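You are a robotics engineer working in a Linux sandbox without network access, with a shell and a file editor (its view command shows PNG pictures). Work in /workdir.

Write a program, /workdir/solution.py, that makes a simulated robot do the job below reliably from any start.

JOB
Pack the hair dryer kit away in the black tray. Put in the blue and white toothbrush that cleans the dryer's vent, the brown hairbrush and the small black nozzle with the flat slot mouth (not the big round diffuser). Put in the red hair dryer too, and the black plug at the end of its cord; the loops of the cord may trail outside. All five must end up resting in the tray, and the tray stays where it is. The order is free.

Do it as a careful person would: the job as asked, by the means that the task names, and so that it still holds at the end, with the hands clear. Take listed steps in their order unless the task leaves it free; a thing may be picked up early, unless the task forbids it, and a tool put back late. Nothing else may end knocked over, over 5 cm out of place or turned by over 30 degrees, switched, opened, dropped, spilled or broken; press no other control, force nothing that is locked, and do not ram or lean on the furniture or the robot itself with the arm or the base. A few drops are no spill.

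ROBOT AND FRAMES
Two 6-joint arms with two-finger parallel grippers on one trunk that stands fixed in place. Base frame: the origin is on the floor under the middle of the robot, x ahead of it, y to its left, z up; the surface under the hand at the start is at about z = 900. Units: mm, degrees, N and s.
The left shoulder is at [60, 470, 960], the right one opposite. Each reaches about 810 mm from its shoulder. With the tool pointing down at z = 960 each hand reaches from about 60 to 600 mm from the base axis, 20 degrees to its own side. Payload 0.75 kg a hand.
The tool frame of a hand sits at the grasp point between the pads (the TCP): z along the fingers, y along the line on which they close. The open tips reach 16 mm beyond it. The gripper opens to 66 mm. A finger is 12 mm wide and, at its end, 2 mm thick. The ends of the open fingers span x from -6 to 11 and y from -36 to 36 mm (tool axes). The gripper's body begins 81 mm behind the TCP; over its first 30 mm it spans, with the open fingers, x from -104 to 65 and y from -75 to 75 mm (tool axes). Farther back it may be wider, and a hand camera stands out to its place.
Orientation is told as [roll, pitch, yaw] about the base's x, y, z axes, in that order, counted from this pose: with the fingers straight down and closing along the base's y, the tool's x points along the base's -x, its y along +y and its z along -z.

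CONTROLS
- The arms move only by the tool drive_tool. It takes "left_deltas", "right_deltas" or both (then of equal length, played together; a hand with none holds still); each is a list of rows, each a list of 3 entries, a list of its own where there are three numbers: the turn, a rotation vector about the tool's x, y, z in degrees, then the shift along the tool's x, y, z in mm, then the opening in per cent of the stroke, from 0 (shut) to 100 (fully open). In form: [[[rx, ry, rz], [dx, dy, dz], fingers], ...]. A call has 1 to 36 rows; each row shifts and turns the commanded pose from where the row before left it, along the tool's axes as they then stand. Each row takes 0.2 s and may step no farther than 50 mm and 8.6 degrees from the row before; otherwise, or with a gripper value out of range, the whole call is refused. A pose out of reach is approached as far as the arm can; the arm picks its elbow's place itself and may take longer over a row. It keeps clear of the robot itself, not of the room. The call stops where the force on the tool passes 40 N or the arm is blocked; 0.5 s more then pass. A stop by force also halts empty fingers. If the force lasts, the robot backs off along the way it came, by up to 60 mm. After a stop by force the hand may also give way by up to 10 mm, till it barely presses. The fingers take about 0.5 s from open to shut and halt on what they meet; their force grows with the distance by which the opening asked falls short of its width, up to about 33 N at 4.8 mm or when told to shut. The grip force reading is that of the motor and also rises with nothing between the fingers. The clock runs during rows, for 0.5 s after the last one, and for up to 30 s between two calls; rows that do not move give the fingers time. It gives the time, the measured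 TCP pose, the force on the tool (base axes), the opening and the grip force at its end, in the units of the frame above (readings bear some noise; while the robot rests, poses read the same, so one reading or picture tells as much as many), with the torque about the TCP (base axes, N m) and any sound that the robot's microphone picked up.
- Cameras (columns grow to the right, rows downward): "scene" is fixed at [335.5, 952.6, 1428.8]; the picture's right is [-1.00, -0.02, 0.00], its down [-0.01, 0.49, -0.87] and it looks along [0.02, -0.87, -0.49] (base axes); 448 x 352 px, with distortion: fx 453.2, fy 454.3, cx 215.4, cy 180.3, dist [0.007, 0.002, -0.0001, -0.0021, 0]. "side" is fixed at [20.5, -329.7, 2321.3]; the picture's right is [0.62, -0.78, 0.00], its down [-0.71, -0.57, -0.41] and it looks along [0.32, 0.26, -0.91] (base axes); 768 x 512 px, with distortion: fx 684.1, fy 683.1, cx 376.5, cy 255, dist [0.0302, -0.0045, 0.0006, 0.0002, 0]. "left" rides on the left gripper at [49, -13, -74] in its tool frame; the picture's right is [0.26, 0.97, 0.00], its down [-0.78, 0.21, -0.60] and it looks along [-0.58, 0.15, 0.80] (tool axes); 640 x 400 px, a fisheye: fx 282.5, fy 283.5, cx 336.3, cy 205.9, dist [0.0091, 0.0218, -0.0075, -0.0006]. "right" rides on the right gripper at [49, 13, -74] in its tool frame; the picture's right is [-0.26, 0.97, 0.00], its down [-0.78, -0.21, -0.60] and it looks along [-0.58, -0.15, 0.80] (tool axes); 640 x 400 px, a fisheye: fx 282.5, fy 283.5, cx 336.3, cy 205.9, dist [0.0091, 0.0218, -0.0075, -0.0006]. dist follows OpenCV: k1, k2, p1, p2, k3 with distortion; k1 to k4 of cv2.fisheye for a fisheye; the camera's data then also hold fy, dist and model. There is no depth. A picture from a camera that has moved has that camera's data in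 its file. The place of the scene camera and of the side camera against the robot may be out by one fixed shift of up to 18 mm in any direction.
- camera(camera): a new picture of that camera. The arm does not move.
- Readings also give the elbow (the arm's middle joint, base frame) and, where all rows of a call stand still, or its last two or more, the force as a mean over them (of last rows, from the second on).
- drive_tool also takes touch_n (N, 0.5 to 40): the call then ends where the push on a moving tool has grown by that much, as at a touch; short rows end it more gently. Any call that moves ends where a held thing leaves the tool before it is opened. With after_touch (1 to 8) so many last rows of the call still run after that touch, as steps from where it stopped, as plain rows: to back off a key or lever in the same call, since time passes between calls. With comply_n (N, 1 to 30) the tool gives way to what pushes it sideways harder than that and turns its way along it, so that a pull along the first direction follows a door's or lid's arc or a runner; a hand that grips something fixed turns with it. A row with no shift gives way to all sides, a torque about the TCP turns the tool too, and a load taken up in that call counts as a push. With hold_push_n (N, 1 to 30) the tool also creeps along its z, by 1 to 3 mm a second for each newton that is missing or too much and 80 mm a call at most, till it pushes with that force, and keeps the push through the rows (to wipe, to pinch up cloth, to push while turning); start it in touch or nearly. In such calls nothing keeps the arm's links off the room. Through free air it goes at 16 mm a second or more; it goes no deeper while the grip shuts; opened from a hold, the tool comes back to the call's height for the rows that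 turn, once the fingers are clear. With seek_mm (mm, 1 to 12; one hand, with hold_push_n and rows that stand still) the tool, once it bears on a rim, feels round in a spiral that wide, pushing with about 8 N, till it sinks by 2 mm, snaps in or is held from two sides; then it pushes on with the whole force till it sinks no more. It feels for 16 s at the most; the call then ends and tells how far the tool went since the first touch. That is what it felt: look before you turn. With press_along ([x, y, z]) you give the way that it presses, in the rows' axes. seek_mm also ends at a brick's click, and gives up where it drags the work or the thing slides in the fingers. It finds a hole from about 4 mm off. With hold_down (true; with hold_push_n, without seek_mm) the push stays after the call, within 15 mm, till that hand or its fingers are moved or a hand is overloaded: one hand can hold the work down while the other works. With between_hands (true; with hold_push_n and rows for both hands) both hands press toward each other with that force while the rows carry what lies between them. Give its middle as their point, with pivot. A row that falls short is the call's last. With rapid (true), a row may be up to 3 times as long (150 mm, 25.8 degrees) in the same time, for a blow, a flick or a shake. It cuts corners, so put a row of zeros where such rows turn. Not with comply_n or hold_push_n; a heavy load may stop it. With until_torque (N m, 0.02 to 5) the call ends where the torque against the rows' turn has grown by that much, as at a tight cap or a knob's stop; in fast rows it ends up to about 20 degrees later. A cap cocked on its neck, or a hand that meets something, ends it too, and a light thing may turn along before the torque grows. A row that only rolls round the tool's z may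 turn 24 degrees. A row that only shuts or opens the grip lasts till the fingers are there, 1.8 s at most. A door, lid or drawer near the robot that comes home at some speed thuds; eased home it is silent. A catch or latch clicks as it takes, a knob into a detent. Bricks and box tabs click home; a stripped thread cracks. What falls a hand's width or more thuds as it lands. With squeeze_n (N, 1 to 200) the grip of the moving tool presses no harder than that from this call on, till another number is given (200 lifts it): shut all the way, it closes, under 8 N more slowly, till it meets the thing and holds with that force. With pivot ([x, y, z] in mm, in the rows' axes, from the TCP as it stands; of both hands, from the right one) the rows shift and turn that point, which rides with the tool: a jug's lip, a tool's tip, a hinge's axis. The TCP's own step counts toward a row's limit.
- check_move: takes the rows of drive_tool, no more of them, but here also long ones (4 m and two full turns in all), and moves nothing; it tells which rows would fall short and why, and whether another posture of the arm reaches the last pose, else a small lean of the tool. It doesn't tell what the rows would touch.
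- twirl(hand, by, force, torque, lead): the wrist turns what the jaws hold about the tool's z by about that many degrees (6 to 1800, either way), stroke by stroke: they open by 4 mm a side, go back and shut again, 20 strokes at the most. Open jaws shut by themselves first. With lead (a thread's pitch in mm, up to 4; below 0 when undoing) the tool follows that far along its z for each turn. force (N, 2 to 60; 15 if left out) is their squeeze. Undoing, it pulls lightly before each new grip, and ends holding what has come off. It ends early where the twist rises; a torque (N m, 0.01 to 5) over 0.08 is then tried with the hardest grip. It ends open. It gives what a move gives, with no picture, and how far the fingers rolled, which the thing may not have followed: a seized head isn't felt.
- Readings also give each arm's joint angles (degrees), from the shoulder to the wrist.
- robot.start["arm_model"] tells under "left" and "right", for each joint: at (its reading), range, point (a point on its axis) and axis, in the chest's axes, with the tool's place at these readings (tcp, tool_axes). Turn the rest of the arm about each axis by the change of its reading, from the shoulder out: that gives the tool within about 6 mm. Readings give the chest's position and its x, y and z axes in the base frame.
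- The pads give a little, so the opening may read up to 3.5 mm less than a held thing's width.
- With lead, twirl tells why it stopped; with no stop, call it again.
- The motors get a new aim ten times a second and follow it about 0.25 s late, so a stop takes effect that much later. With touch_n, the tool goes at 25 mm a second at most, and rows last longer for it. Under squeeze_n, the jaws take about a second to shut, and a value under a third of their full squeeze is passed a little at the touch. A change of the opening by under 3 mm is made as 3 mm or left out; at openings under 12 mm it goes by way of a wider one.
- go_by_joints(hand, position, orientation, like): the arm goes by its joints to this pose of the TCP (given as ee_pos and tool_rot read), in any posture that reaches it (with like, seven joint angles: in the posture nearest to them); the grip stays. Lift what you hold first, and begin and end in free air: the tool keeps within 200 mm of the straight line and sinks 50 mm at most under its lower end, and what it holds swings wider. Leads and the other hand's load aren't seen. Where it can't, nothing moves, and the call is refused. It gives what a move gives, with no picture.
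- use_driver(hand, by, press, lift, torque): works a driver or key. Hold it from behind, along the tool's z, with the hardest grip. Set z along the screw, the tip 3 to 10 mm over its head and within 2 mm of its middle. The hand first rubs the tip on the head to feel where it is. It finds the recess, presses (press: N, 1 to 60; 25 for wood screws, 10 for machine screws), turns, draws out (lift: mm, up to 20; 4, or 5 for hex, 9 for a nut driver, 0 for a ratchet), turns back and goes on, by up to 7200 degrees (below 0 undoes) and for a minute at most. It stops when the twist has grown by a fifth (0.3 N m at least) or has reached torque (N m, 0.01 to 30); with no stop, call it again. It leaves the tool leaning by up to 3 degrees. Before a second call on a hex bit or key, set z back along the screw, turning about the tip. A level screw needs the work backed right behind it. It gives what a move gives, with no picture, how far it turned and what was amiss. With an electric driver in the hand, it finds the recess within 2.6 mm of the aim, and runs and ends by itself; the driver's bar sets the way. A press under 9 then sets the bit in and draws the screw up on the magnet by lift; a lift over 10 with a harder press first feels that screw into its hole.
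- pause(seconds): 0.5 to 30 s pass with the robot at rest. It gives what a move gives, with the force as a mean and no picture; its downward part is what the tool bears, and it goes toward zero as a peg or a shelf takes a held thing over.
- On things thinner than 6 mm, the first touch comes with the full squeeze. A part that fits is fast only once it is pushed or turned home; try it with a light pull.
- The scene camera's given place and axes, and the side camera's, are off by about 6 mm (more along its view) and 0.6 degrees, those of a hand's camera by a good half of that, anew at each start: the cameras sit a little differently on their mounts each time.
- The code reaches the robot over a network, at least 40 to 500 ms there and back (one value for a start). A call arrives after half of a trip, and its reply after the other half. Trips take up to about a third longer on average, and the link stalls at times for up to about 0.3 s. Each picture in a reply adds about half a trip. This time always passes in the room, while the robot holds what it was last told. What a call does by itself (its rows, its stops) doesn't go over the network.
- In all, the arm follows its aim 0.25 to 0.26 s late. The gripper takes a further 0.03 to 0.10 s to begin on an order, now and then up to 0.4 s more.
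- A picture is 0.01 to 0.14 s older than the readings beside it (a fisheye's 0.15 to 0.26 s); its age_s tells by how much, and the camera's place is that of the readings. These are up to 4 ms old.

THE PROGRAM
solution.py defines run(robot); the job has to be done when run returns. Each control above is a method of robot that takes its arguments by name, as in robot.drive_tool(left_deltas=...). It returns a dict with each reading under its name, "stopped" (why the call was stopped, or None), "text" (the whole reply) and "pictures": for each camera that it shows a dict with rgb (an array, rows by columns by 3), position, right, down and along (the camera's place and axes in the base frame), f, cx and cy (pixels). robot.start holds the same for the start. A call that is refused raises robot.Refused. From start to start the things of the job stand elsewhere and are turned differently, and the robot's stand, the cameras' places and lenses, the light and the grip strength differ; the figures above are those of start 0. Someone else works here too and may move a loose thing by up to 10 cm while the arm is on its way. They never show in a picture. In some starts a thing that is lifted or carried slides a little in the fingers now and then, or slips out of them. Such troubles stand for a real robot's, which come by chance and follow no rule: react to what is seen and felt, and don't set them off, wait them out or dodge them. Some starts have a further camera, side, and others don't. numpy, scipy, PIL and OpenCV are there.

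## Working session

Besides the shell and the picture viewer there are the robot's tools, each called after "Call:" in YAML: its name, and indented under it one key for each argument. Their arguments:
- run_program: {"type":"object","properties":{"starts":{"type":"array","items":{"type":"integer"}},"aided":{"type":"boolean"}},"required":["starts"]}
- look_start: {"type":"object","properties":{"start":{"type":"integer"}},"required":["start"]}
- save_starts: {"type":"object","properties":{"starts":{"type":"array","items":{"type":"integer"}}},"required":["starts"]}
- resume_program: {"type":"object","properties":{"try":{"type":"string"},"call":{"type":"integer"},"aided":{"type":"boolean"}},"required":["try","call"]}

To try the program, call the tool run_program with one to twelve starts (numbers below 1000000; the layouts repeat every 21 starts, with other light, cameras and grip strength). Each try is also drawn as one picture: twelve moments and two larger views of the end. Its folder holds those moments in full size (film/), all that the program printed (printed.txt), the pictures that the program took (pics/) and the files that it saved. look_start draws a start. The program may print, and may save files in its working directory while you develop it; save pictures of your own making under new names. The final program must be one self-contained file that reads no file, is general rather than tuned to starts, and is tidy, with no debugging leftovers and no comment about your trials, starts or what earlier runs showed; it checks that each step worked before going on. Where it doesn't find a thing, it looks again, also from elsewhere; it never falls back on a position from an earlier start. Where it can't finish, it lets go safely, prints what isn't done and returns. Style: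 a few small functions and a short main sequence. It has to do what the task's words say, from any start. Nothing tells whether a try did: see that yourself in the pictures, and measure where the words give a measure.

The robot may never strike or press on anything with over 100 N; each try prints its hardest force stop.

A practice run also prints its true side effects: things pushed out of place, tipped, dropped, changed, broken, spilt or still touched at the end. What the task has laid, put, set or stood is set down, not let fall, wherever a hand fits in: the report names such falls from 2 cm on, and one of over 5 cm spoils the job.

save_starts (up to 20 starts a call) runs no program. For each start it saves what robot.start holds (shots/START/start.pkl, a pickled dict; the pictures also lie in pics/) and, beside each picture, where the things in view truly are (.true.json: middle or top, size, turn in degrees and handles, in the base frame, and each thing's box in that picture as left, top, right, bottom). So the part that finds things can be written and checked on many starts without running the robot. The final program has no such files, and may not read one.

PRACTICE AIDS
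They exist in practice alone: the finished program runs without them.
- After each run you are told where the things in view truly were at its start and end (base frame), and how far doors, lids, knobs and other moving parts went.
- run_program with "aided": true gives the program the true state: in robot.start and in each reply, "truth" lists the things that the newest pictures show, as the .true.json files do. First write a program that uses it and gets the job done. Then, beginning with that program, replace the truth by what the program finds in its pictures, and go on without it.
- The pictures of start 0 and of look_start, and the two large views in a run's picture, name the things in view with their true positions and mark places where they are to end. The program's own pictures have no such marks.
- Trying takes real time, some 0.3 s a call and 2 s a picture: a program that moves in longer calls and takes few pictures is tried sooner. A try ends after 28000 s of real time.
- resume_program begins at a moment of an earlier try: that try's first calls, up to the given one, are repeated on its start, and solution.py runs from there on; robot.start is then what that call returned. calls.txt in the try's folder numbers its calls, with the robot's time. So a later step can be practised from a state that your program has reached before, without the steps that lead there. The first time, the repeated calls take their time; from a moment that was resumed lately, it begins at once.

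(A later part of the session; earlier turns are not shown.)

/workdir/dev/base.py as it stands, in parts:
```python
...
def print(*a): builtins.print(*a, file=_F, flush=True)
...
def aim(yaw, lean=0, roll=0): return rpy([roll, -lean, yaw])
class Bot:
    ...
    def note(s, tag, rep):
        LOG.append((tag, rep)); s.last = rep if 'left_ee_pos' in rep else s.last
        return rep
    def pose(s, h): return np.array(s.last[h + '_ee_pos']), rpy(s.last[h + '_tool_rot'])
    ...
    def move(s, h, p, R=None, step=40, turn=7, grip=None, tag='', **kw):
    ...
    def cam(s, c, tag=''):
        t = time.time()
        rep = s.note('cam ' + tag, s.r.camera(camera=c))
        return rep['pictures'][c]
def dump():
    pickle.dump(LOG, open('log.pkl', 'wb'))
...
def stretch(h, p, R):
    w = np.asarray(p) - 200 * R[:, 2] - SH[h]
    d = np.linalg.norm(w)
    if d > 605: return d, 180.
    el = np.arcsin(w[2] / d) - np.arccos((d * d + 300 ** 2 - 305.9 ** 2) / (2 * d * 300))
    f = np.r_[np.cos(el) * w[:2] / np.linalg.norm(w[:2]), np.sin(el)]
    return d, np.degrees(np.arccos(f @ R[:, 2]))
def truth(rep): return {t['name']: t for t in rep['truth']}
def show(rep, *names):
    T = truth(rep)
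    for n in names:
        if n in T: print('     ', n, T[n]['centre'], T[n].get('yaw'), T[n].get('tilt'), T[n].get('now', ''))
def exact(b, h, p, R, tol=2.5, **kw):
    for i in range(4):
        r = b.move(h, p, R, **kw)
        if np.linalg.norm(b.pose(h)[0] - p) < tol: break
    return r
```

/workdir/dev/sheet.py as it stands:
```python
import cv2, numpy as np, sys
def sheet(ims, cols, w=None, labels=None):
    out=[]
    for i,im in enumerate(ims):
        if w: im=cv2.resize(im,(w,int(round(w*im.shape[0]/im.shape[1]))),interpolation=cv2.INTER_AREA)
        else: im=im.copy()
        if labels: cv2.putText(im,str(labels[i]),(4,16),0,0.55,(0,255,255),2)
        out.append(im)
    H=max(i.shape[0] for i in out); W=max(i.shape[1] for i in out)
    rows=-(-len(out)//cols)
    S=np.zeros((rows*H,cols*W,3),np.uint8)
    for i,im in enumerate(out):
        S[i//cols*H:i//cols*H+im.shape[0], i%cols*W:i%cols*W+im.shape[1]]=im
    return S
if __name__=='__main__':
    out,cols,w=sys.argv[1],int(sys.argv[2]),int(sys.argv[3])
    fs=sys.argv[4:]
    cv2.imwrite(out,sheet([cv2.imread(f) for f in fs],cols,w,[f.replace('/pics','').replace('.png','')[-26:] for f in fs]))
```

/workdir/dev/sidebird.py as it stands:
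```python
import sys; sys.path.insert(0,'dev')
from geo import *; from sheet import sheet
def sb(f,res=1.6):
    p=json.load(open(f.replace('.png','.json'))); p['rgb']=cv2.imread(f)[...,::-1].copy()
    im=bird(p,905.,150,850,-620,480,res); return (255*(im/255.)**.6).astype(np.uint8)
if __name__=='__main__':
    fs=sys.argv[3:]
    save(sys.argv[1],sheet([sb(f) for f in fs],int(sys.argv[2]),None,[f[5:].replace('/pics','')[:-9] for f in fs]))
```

View /workdir/v/a.png

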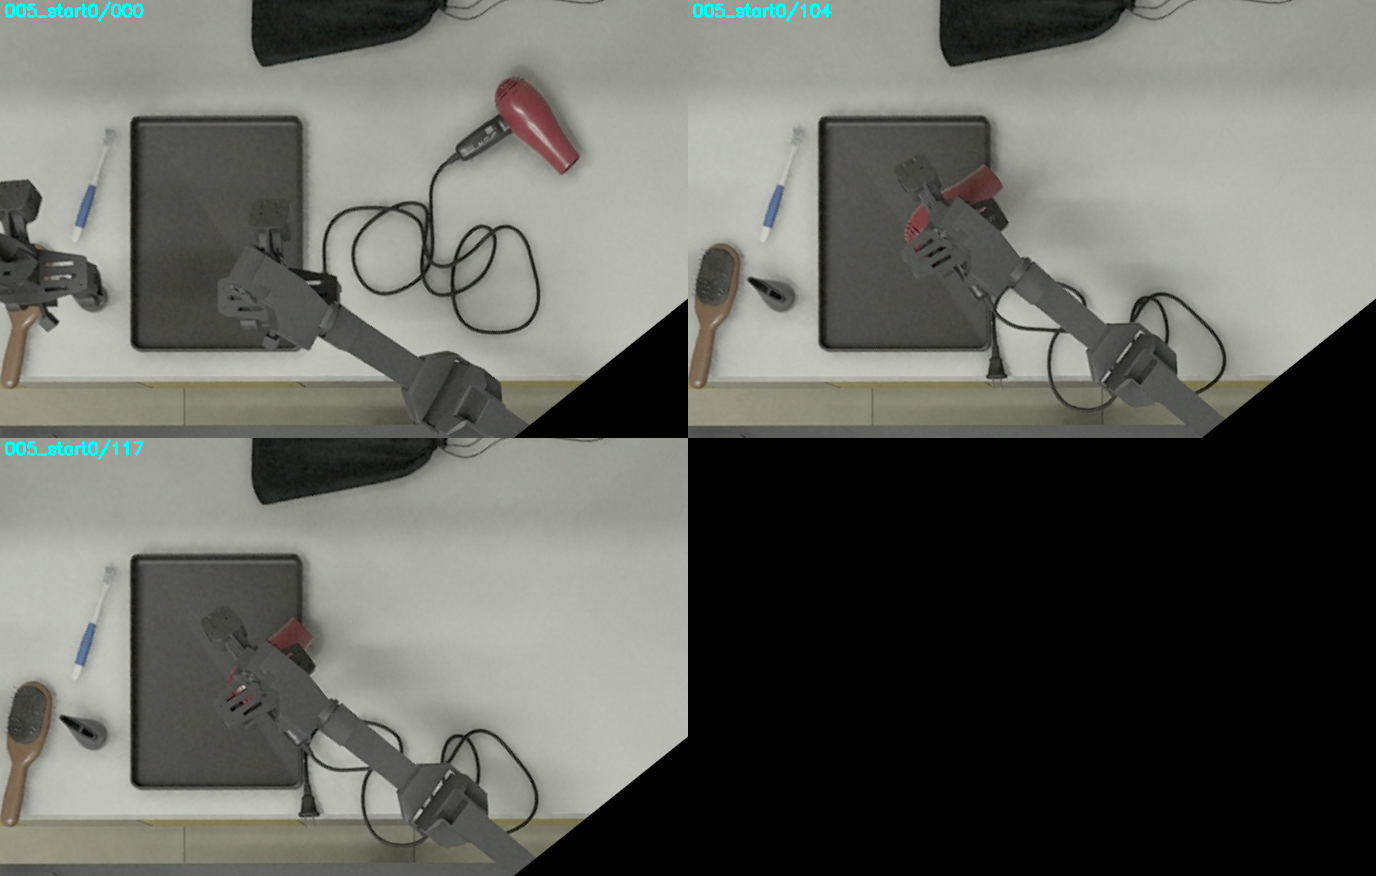

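```bash
cd /workdir; cat >> dev/base.py <<'E'
def lower(b, h, p, R, extra=20):
    p = np.array(p, float)
    exact(b, h, p + [0, 0, 25], R, step=10, tol=5); b.move(h, p + [0, 0, 8], R, step=5)
    for i in range(8):
        z = b.pose(h)[0][2]
        b.move(h, np.r_[p[:2], z - 5], R, tag='down')
        if z - b.pose(h)[0][2] < 1.5: break
def grip(b, h, g):
    b.grip[h] = g
    return b.note('g', b.r.drive_tool(**{h + '_deltas': [[[0, 0, 0], [0, 0, 0], g]]}))
def leans(h, G, yaw, P, yaw2, amax=30, bmax=18):
    best = None
    for a in range(-10, amax + 1, 2):
        for s in range(-bmax, bmax + 1, 2):
            d = max(stretch(h, G + [0, 0, 40], aim(yaw, a, s))[0], stretch(h, P + [0, 0, 40], aim(yaw2, a, s))[0])
            c = max(d - 580, 0) + 0.01 * a * a + 0.03 * s * s
            if best is None or c < best[0]: best = c, a, s, d
    print('leans', best)
    return best[1:3]
def state(b, h):
    r = b.note('c', b.r.camera(camera='side')); show(r, 'hair dryer', 'hair dryer switch', 'hair dryer plug', 'accessory tray')
    return truth(r)
def dryer(T):
    s = T['hair dryer switch']; a = np.arctan2(s['axis'][1], s['axis'][0]) + np.radians(3.5)
    u = np.array([np.cos(a), np.sin(a), 0]); v = np.array([-np.sin(a), np.cos(a), 0])
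    return np.array(s['centre']) - 13 * u + 5 * v - [0, 0, 17], np.degrees(a)
def wrap(a): return (a + 180) % 360 - 180
def carry(b, h, G, yaw, P, yaw2, opening=100, lift=45, **kw):
    a, s = leans(h, G, yaw, P, yaw2, **kw); R = aim(yaw, a, s); Q = aim(yaw2, a, s)
    b.move(h, G - 90 * R[:, 2], R, grip=opening)
    exact(b, h, G - 45 * R[:, 2], R, tol=4); exact(b, h, G - 15 * R[:, 2], R, step=8); exact(b, h, G, R, step=5); b.cam(h)
    grip(b, h, 0)
    exact(b, h, G + [0, 0, lift], R, step=8, tol=6)
    for t in (.25, .5, .75, 1):
        b.move(h, G + (P - G) * t + [0, 0, lift], aim(yaw + (yaw2 - yaw) * t, a, s), step=15, turn=4)
    state(b, h); lower(b, h, P, Q); b.cam(h)
    grip(b, h, opening)
    exact(b, h, b.pose(h)[0] - 90 * Q[:, 2], Q, step=10, tol=10); b.cam(h)
E
cat > dev/e4.py <<'E'
def run(robot):
    b = Bot(robot)
    try:
        T = truth(robot.start); tc = np.array(T['accessory tray']['centre'][:2] + [0])
        park = {'left': [300, 560, 1100], 'right': [300, -520, 1100]}
        for h in park: b.move(h, park[h], aim(0))
        b.move('right', [480, -330, 1080], aim(-57, 10)); T.update(truth(b.note('c', robot.camera(camera='right'))))
        G, yaw = dryer(T)
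        carry(b, 'right', G, yaw - 180, tc + [-105, -40, 931], 72, lift=40)
        T.update(truth(b.note('c', robot.camera(camera='right'))))
        b.move('right', [350, -150, 1080], aim(50)); b.move('right', park['right'], aim(0)); T.update(state(b, 'left')); b.cam('scene')
        G, yaw = dryer(T)
        b.move('left', [400, 200, 1080], aim(wrap(yaw - 180) - 180))
        carry(b, 'left', G, wrap(yaw - 180) - 180, tc + [0, -30, 931], -100, lift=20, amax=10)
        b.cam('left'); b.move('left', [400, 200, 1080], aim(-60)); b.cam('left'); b.move('left', park['left'], aim(0)); T.update(state(b, 'left')); b.cam('scene')
        b.move('right', [330, -200, 1080], aim(50)); T.update(truth(b.note('c', robot.camera(camera='right'))))
        t = T['hair dryer plug']; print(t)
    finally:
        dump()
E
cat dev/base.py dev/e4.py > solution.py
```

```text
(no output)
```

Call:
run_program:
  starts: [8]
  aided: true

```text
start 8: the program ran to its end; ended at 78 s after 65 calls; force stops 0; side effects: none; picture: runs/006_start8/film.png
truly, at the start (base frame, mm): toothbrush middle [566.0, 301.0, 908.0], turned 9.0 degrees; accessory tray middle [520.0, 130.0, 910.0], turned -90.0 degrees; hairbrush middle [592.0, 493.0, 920.0], turned -93.0 degrees; concentrator nozzle middle [372.0, 342.0, 928.0], turned -166.0 degrees; hair dryer plug middle [426.0, -40.0, 909.0], turned 92.0 degrees; hair dryer middle [650.0, -336.0, 921.0], turned 130.0 degrees; hair dryer cord middle [491.0, -216.0, 905.0]
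truly, at the end (base frame, mm): toothbrush middle [566.0, 301.0, 908.0], turned 9.0 degrees; accessory tray middle [520.0, 130.0, 910.0], turned -90.0 degrees; hairbrush middle [592.0, 493.0, 920.0], turned -93.0 degrees; concentrator nozzle middle [372.0, 342.0, 928.0], turned -166.0 degrees; hair dryer plug middle [351.0, -46.0, 908.0], turned 113.0 degrees; hair dryer middle [554.0, 103.0, 930.0], turned -98.0 degrees; hair dryer cord middle [443.0, -161.0, 907.0]; hair dryer switch middle [515.0, 97.0, 952.0], slid to 0.0 (shut 0.0, open 22.0); fan wheel middle [518.0, 158.0, 943.0], turned to -8.7 degrees (shut 0.0, open 360.0); outlet switch middle [696.0, 695.0, 1017.0], turned to -12.0 degrees (shut -12.0, open 12.0)
truly, parts that move: outlet switch turns from -12 (shut) to 12 (open) degrees: -12 at the start, -12 to -12 on the way, -12 at the end; hair dryer switch slides from 0 (shut) to 22 (open) mm: 0 at the start, 0 to 0 on the way, 0 at the end; fan wheel turns from 0 (shut) to 360 (open) degrees: -10.1 at the start, -10.1 to -8.2 on the way, -8.7 at the end
```

```bash
cd /workdir; sed -E 's/ pics \[\] t [0-9.]+ real [0-9.]+//; s/rot err \[[^]]*\]//; s/stop None//' runs/006_start8/trace.txt | cut -c1-150 | grep -v -E "^(chest|right_|left_)" | sed -n '4,80p' ; python3 dev/sidebird.py v/a.png 3 runs/006_start8/pics/*side.png;  python3 dev/sheet.py v/b.png 4 480 $(ls runs/006_start8/pics/*.png | tail -n +5 | grep -v side)
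```

```text
leans (np.float64(37.891664007579195), 30, 8, np.float64(606.9716640075792))
right  want [ 638.2 -283.9 1002.2] err [ 2.1 -0.5 -6.2]  F [-4.2, -2.5, 1.3] w 66.1 0.0 
right  want [ 655.5 -299.3  963.6] err [  1.2   4.  -12.5]  F [29.7, 14.7, 3.7] w 66.1 0.0 
right  want [ 655.5 -299.3  963.6] err [-0.6 -1.3  1.9]  F [-12.6, -6.2, -7.8] w 66.1 0.1 
right  want [ 667.  -309.5  937.9] err [ 0.6  1.  21.8]  F [1.5, 1.3, 5.3] w 66.1 0.1 
right  want [ 667.  -309.5  937.9] err [ 0.4 -0.4  0. ]  F [1.8, 2.1, 5.0] w 66.1 0.0 
right  want [ 672.8 -314.6  925. ] err [-1.4  0.6 -0.7]  F [-14.5, -4.3, 4.3] w 66.1 0.0 
right  want [ 672.8 -314.6  965. ] err [-0.1 -0.2 -4.7]  F [-8.1, -3.0, -0.2] w 32.4 30.6 
right  want [ 608.4 -213.5  966.5] err [  0.2  -5.5 -30. ]  F [22.5, 13.8, -4.3] w 32.2 29.4 
right  want [ 543.9 -112.3  968. ] err [ 0.3 -0.4  1.3]  F [23.1, 18.9, -1.9] w 32.2 29.6 
right  want [479.5 -11.2 969.5] err [-2.7 -3.6 24.8]  F [-18.5, -19.2, -9.1] w 32.2 29.4 
right  want [415.  90. 971.] err [-0.5 -0.8 -7.2]  F [-4.8, -8.3, -2.7] w 32.0 29.0 
      hair dryer [457.0, 105.0, 1001.0] -95.0 92 
      hair dryer switch [415.0, 94.0, 1016.0] None None 0.0
      hair dryer plug [349.0, -40.0, 908.0] 111.0 93 
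      accessory tray [520.0, 130.0, 910.0] -90.0 0 
right  want [415.  90. 956.] err [  1.2   3.2 -13.3]  F [3.4, 5.4, -6.2] w 32.0 29.2 
right  want [415.  90. 956.] err [ -2.9   0.4 -14.2]  F [-1.1, -1.4, -11.0] w 32.0 29.3 
right  want [415.  90. 956.] err [-2.8  0.3 -1.5]  F [0.9, 2.7, -10.3] w 32.0 29.3 
right  want [415.  90. 939.] err [ 1.5  1.3 11.2]  F [23.1, 30.0, 1.4] w 32.0 29.0 
right down want [415.   90.  945.2] err [0.9 0.5 1.8]  F [20.1, 26.3, -0.4] w 32.0 29.0 
right down want [415.  90. 942.] err [-0.4 -0.6  6.3]  F [-5.6, -8.0, -5.7] w 32.0 29.5 
right  want [ 412.4   43.  1025.6] err [ 2.4  1.1 -2.5]  F [22.3, 28.2, 7.2] w 66.1 0.0 
right  want [ 350. -150. 1080.] err [-1.4  1.5  8.3]  F [14.0, 16.0, 7.6] w 66.1 0.0 
right  want [ 300. -520. 1100.] err [-3.8 -6.   1.7]  F [10.2, -1.8, 5.4] w 66.1 0.2 
      hair dryer [455.0, 80.0, 930.0] -104.0 98 
      hair dryer plug [349.0, -40.0, 908.0] 112.0 94 
      accessory tray [520.0, 130.0, 910.0] -90.0 0 
left  want [ 400.  200. 1080.] err [-0.3  0.8 -4.3]  F [-12.3, 11.0, -9.1] w 66.1 0.1 
leans (np.float64(4.946408895627542), 10, 10, np.float64(580.9464088956275))
left  want [ 415.8  109.3 1021.3] err [1.6 0.9 2.7]  F [2.8, -1.5, 5.8] w 66.1 0.0 
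left  want [420.2  99.2 977.6] err [-1.9  0.1  1.9]  F [2.8, -1.2, 5.7] w 66.1 0.0 
left  want [423.1  92.5 948.5] err [-0.7 -2.1  0.4]  F [3.1, -2.3, 6.8] w 66.1 0.0 
left  want [424.5  89.2 934. ] err [ 0.2 -1.7  0. ]  F [1.1, -2.7, 5.5] w 66.1 0.0 
left  want [424.5  89.2 954. ] err [ -3.8   2.5 -19. ]  F [-6.7, 6.1, -9.0] w 33.3 29.2 
left  want [424.5  89.2 954. ] err [ 0.1  0.2 -8.9]  F [-2.6, 1.5, -10.5] w 32.8 26.8 
left  want [424.5  89.2 954. ] err [ 1.3  0.  -0.7]  F [7.8, -7.6, -6.9] w 32.8 27.4 
left  want [448.4  91.9 953.2] err [-3.  -0.5 20. ]  F [-16.3, 13.3, -7.6] w 32.8 26.9 
left  want [472.3  94.6 952.5] err [-0.6 -1.2  0.7]  F [-19.2, 14.4, -7.4] w 32.8 27.1 
left  want [496.1  97.3 951.8] err [-0.4 -0.4 -0. ]  F [-20.6, 14.6, -7.1] w 32.8 27.3 
left  want [520. 100. 951.] err [-0.1  2.1 -0.3]  F [-21.8, 16.0, -8.5] w 32.8 26.8 
      hair dryer [557.0, 110.0, 950.0] -90.0 93 
      hair dryer switch [517.0, 102.0, 970.0] None None 0.0
      hair dryer plug [350.0, -46.0, 908.0] 113.0 93 
      accessory tray [520.0, 130.0, 910.0] -90.0 0 
left  want [520. 100. 956.] err [ 2.7  0.9 -0.3]  F [-22.8, 17.3, -8.6] w 32.8 26.9 
left  want [520. 100. 939.] err [ 2.9 -1.   5.6]  F [4.6, -2.3, 3.4] w 32.8 26.6 
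left down want [520.  100.  939.6] err [ 0.6 -0.1 -4. ]  F [19.0, -14.3, 8.8] w 32.6 27.2 
left down want [520.  100.  930.6] err [0.4 0.  5.1]  F [8.7, -5.7, 7.7] w 32.6 27.0 
left  want [ 507.3  118.3 1021.1] err [ -1.4  -1.8 -22.5]  F [-0.6, 0.2, -7.7] w 65.5 0.1 
left  want [ 507.3  118.3 1021.1] err [ 0.3  0.  -0.2]  F [2.0, -2.3, -6.1] w 65.5 0.0 
left  want [ 400.  200. 1080.] err [1.8 1.2 6.9]  F [14.5, -10.6, 7.2] w 65.5 0.0 
left  want [ 300.  560. 1100.] err [-4.8  1.4  1.2]  F [5.0, 0.8, 0.7] w 65.5 0.1 
      hair dryer [554.0, 103.0, 930.0] -98.0 98 
      hair dryer plug [351.0, -46.0, 908.0] 113.0 94 
      accessory tray [520.0, 130.0, 910.0] -90.0 0 
right  want [ 330. -200. 1080.] err [-1.3 -1.7  0.1]  F [-11.3, -11.5, -9.3] w 66.1 0.0 
{'name': 'hair dryer plug', 'centre': [351.0, -46.0, 908.0], 'size': [34.0, 18.0, 69.0], 'yaw': 113.0, 'tilt': 94, 'foot_top_z': [896.0, 920.0]}
```

View /workdir/v/a.png

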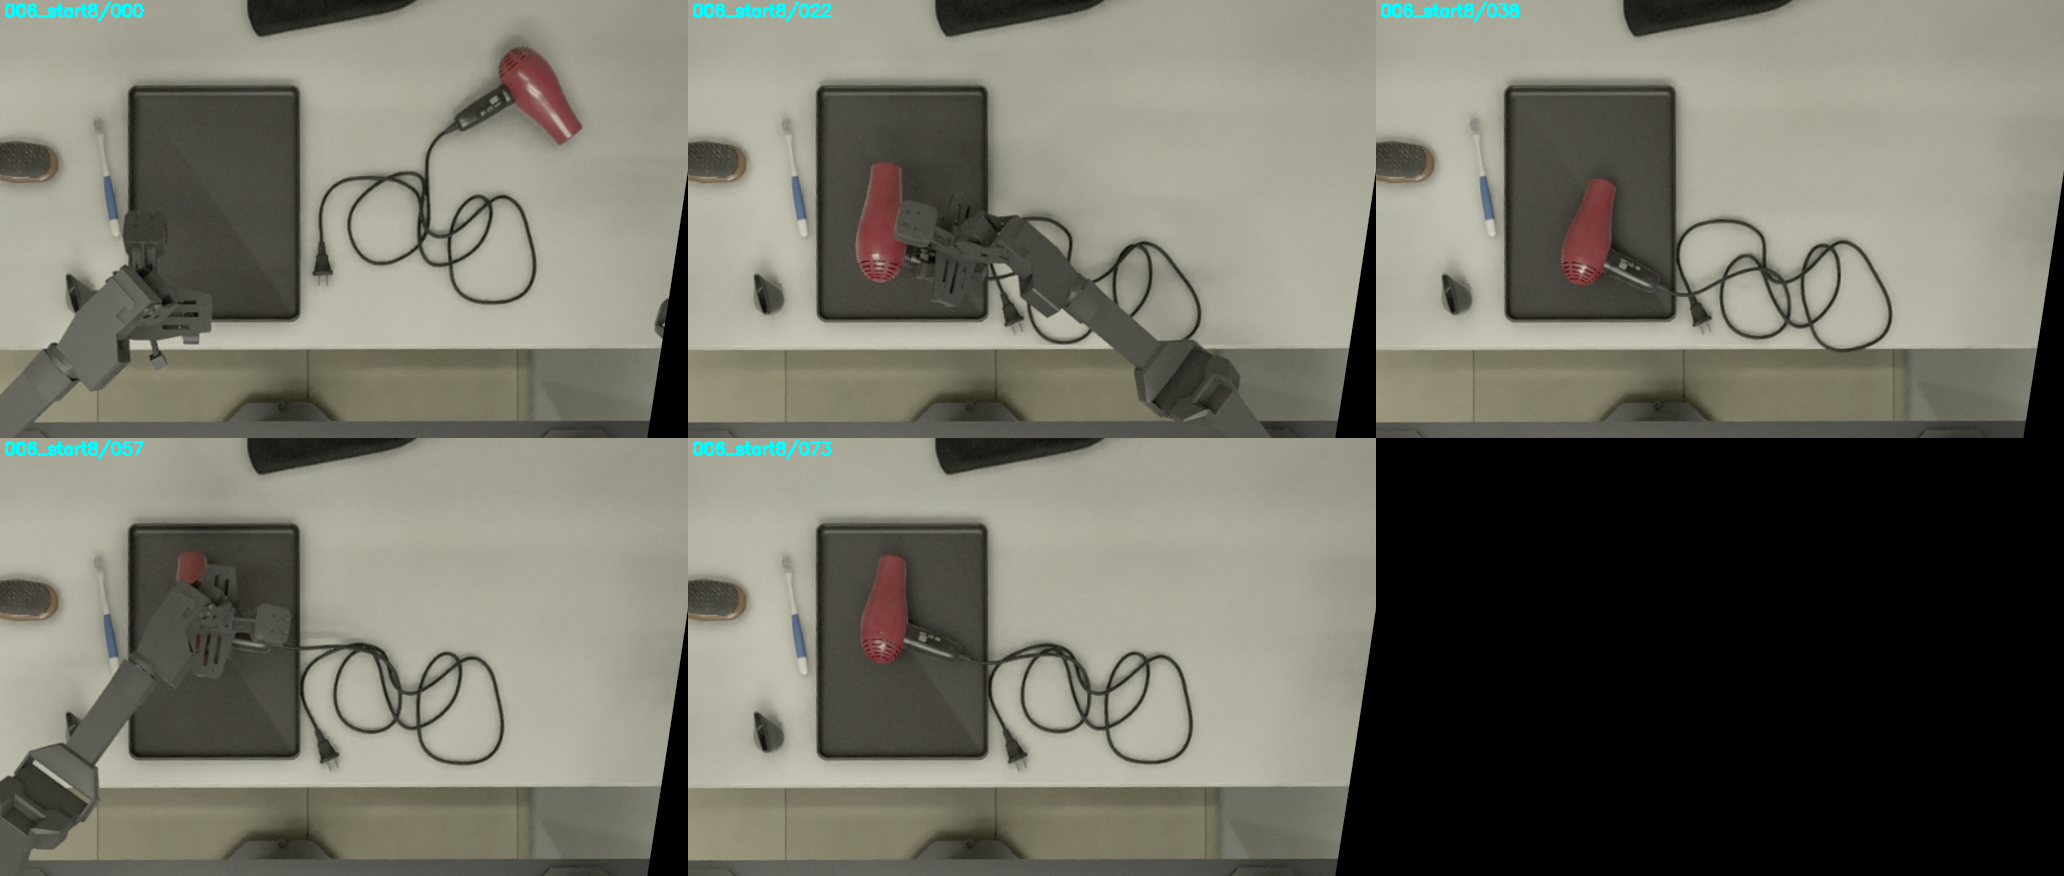

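View /workdir/v/b.png

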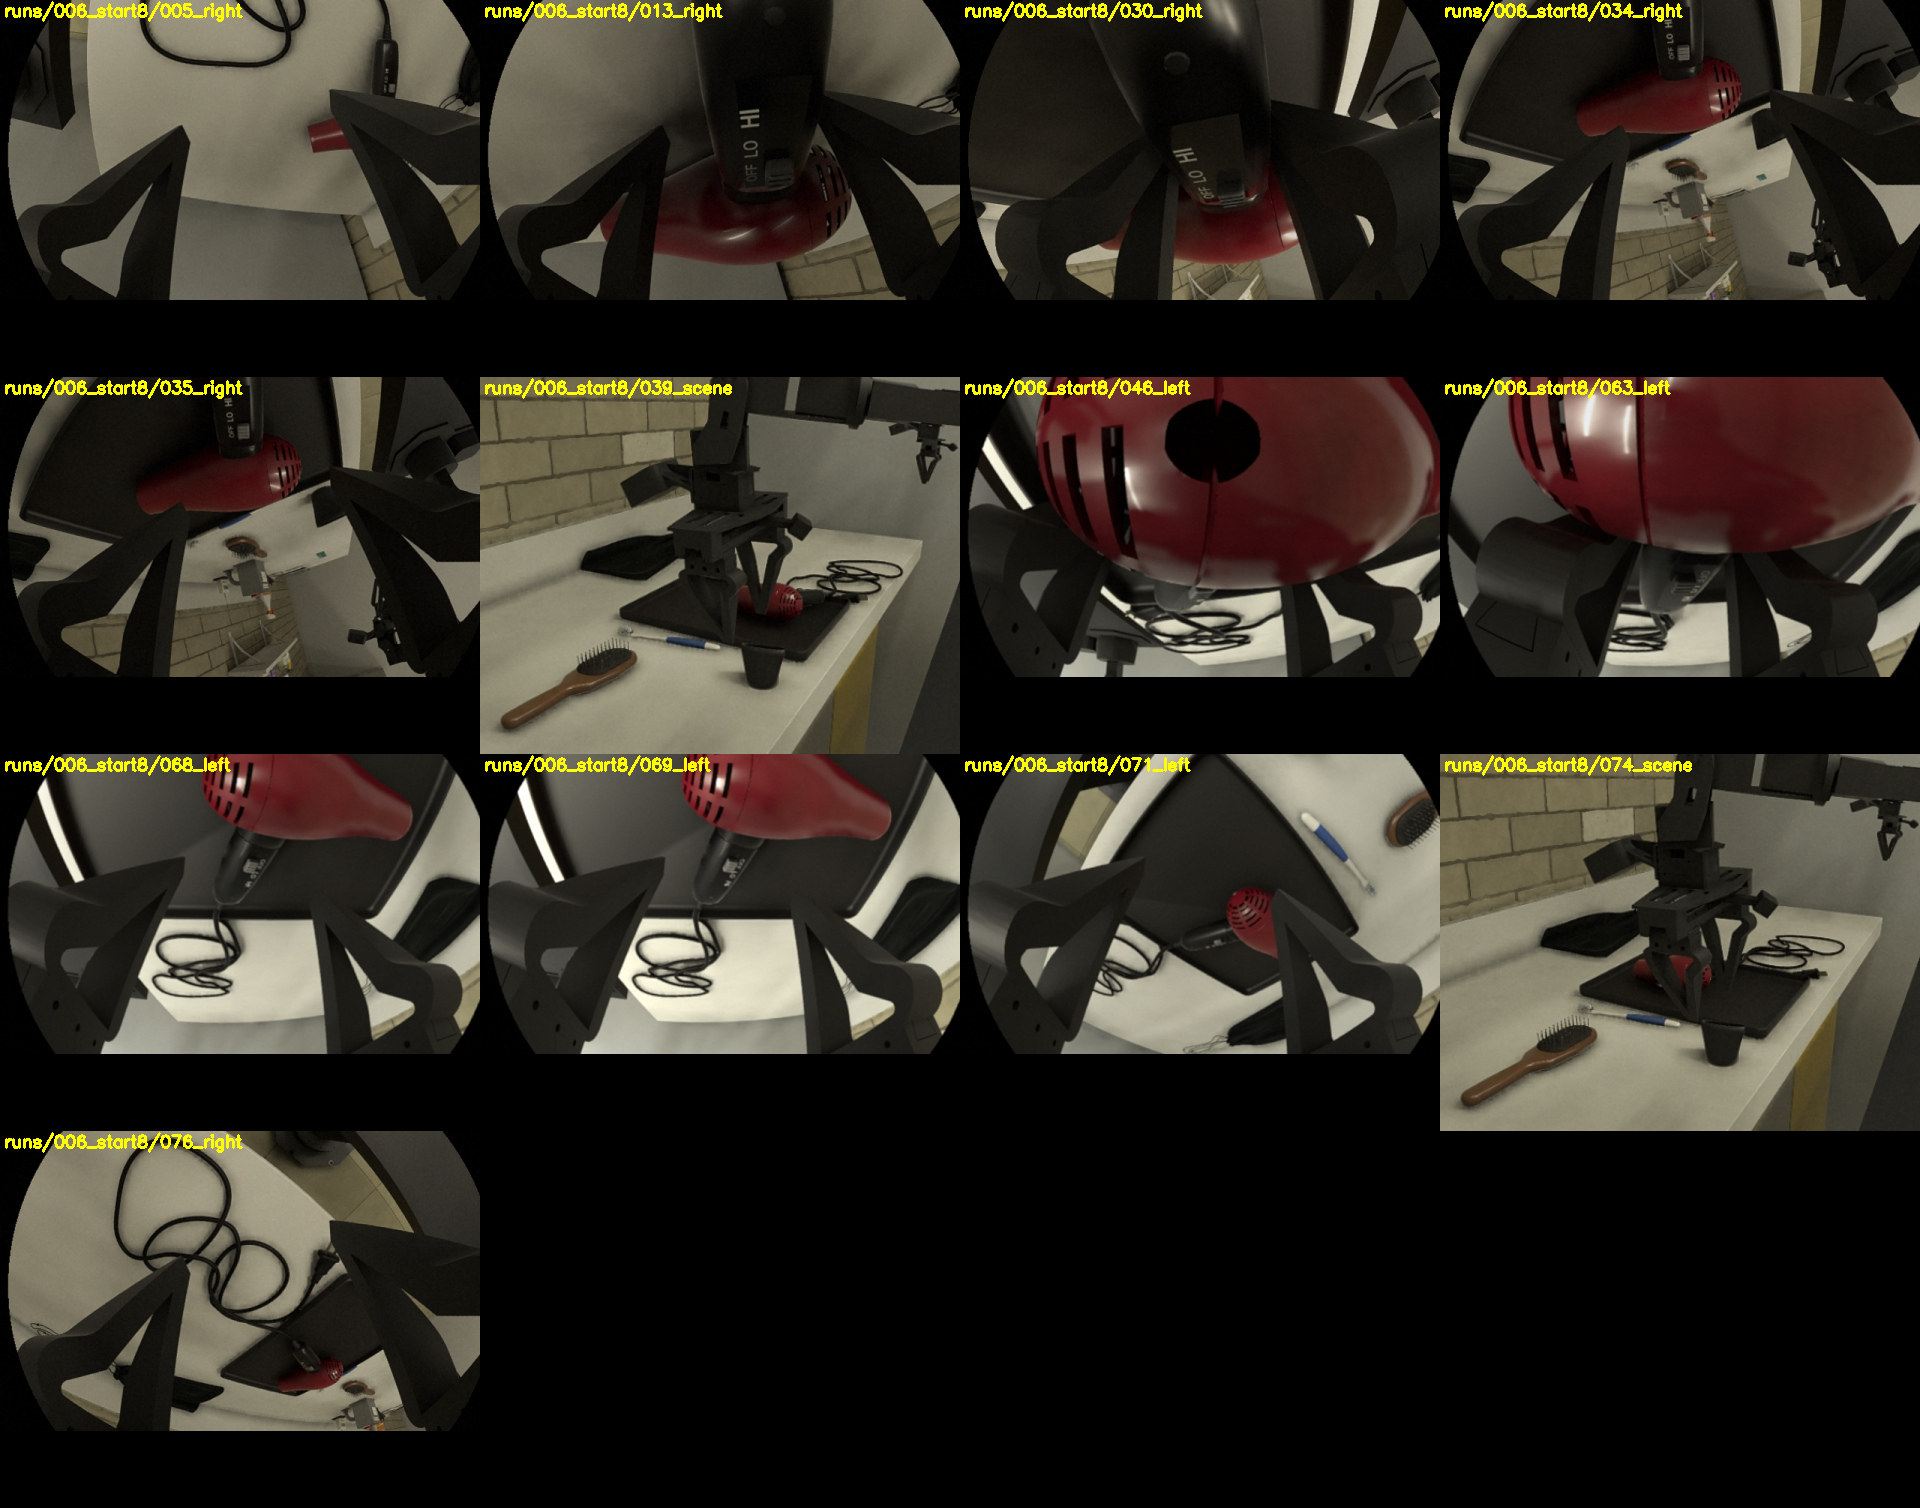

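```bash
cd /workdir; ls; ls dev runs v | head -120; cat dev/base.py
```

```text
dev
pics
runs
shots
solution.py
start0
v
dev:
base.py
e1.py
e2.py
e3.py
e4.py
fit1.pkl
fit1.py
fit2.pkl
fit2.py
fit3.py
geo.py
kin.py
ls_starts.py
max_left_0.npy
max_left_2.npy
max_left_5.npy
max_left_6.npy
max_right_0.npy
max_right_2.npy
max_right_5.npy
max_right_6.npy
sheet.py
sidebird.py
t1.py
t2.py
t3.py
t4.py

runs:
003_start0
004_start0
004_start2
004_start5
004_start6
005_start0
006_start8

v:
a.png
b.png
c.png
fit0.png
fit0left.png
fit0right.png
fit2.png
fit2left.png
fit2right.png
fit5.png
fit5left.png
fit5right.png
fit6.png
fit6left.png
fit6right.png
import pickle, time, builtins
_F = open('trace.txt', 'w')
def print(*a): builtins.print(*a, file=_F, flush=True)
import numpy as np, cv2
from scipy.spatial.transform import Rotation as Rot
DOWN = np.diag([-1., 1., -1.])
LOG = []
def rpy(r): return Rot.from_euler('xyz', r, degrees=True).as_matrix() @ DOWN
def aim(yaw, lean=0, roll=0): return rpy([roll, -lean, yaw])
class Bot:
    def __init__(s, robot):
        s.r = robot; s.last = robot.start; s.grip = {'left': 100, 'right': 100}
        s.note('start', robot.start)
    def note(s, tag, rep):
        LOG.append((tag, rep)); s.last = rep if 'left_ee_pos' in rep else s.last
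        return rep
    def pose(s, h): return np.array(s.last[h + '_ee_pos']), rpy(s.last[h + '_tool_rot'])
    def rows(s, h, p, R, step=40, turn=7, grip=None):
        p0, R0 = s.pose(h)
        if R is None: R = R0
        if grip is not None: s.grip[h] = grip
        rv = Rot.from_matrix(R0.T @ R).as_rotvec()
        n = int(max(1, np.ceil(np.linalg.norm(p - p0) / step), np.ceil(np.degrees(np.linalg.norm(rv)) / turn)))
        return [[np.degrees(rv / n).tolist(), ((R0 @ Rot.from_rotvec(rv * i / n).as_matrix()).T @ (p - p0) / n).tolist(), s.grip[h]] for i in range(n)]
    def move(s, h, p, R=None, step=40, turn=7, grip=None, tag='', **kw):
        p = np.array(p, float)
        rows = s.rows(h, p, R, step, turn, grip)
        while rows:
            t = time.time()
            rep = s.note('move ' + tag, s.r.drive_tool(**{h + '_deltas': rows[:36]}, **kw)); rows = rows[36:]
            if rep['stopped']: break
        q, Q = s.pose(h)
        print(h, tag, 'want', p.round(1), 'err', (q - p).round(1), 'rot err', None if R is None else np.degrees(Rot.from_matrix(Q @ R.T).as_rotvec()).round(1), 'F', rep[h + '_wrist_force'], 'w', rep[h + '_gripper_width'], rep[h + '_grasp_force'], 'stop', rep['stopped'], 'pics', list(rep.get('pictures', {})), 't', rep['time_s'], 'real %.1f' % (time.time() - t))
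        return rep
    def cam(s, c, tag=''):
        t = time.time()
        rep = s.note('cam ' + tag, s.r.camera(camera=c))
        return rep['pictures'][c]
def dump():
    pickle.dump(LOG, open('log.pkl', 'wb'))
SH = {'left': np.array([60., 470., 960.]), 'right': np.array([60., -470., 960.])}
def stretch(h, p, R):
    w = np.asarray(p) - 200 * R[:, 2] - SH[h]
    d = np.linalg.norm(w)
    if d > 605: return d, 180.
    el = np.arcsin(w[2] / d) - np.arccos((d * d + 300 ** 2 - 305.9 ** 2) / (2 * d * 300))
    f = np.r_[np.cos(el) * w[:2] / np.linalg.norm(w[:2]), np.sin(el)]
    return d, np.degrees(np.arccos(f @ R[:, 2]))
def truth(rep): return {t['name']: t for t in rep['truth']}
def show(rep, *names):
    T = truth(rep)
    for n in names:
        if n in T: print('     ', n, T[n]['centre'], T[n].get('yaw'), T[n].get('tilt'), T[n].get('now', ''))
def exact(b, h, p, R, tol=2.5, **kw):
    for i in range(4):
        r = b.move(h, p, R, **kw)
        if np.linalg.norm(b.pose(h)[0] - p) < tol: break
    return r
def lower(b, h, p, R, extra=20):
    p = np.array(p, float)
    exact(b, h, p + [0, 0, 25], R, step=10, tol=5); b.move(h, p + [0, 0, 8], R, step=5)
    for i in range(8):
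        z = b.pose(h)[0][2]
        b.move(h, np.r_[p[:2], z - 5], R, tag='down')
        if z - b.pose(h)[0][2] < 1.5: break
def grip(b, h, g):
    b.grip[h] = g
    return b.note('g', b.r.drive_tool(**{h + '_deltas': [[[0, 0, 0], [0, 0, 0], g]]}))
def leans(h, G, yaw, P, yaw2, amax=30, bmax=18):
    best = None
    for a in range(-10, amax + 1, 2):
        for s in range(-bmax, bmax + 1, 2):
            d = max(stretch(h, G + [0, 0, 40], aim(yaw, a, s))[0], stretch(h, P + [0, 0, 40], aim(yaw2, a, s))[0])
            c = max(d - 580, 0) + 0.01 * a * a + 0.03 * s * s
            if best is None or c < best[0]: best = c, a, s, d
    print('leans', best)
    return best[1:3]
def state(b, h):
    r = b.note('c', b.r.camera(camera='side')); show(r, 'hair dryer', 'hair dryer switch', 'hair dryer plug', 'accessory tray')
    return truth(r)
def dryer(T):
    s = T['hair dryer switch']; a = np.arctan2(s['axis'][1], s['axis'][0]) + np.radians(3.5)
    u = np.array([np.cos(a), np.sin(a), 0]); v = np.array([-np.sin(a), np.cos(a), 0])
    return np.array(s['centre']) - 13 * u + 5 * v - [0, 0, 17], np.degrees(a)
def wrap(a): return (a + 180) % 360 - 180
def carry(b, h, G, yaw, P, yaw2, opening=100, lift=45, **kw):
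    a, s = leans(h, G, yaw, P, yaw2, **kw); R = aim(yaw, a, s); Q = aim(yaw2, a, s)
    b.move(h, G - 90 * R[:, 2], R, grip=opening)
    exact(b, h, G - 45 * R[:, 2], R, tol=4); exact(b, h, G - 15 * R[:, 2], R, step=8); exact(b, h, G, R, step=5); b.cam(h)
    grip(b, h, 0)
    exact(b, h, G + [0, 0, lift], R, step=8, tol=6)
    for t in (.25, .5, .75, 1):
        b.move(h, G + (P - G) * t + [0, 0, lift], aim(yaw + (yaw2 - yaw) * t, a, s), step=15, turn=4)
    state(b, h); lower(b, h, P, Q); b.cam(h)
    grip(b, h, opening)
    exact(b, h, b.pose(h)[0] - 90 * Q[:, 2], Q, step=10, tol=10); b.cam(h)
```

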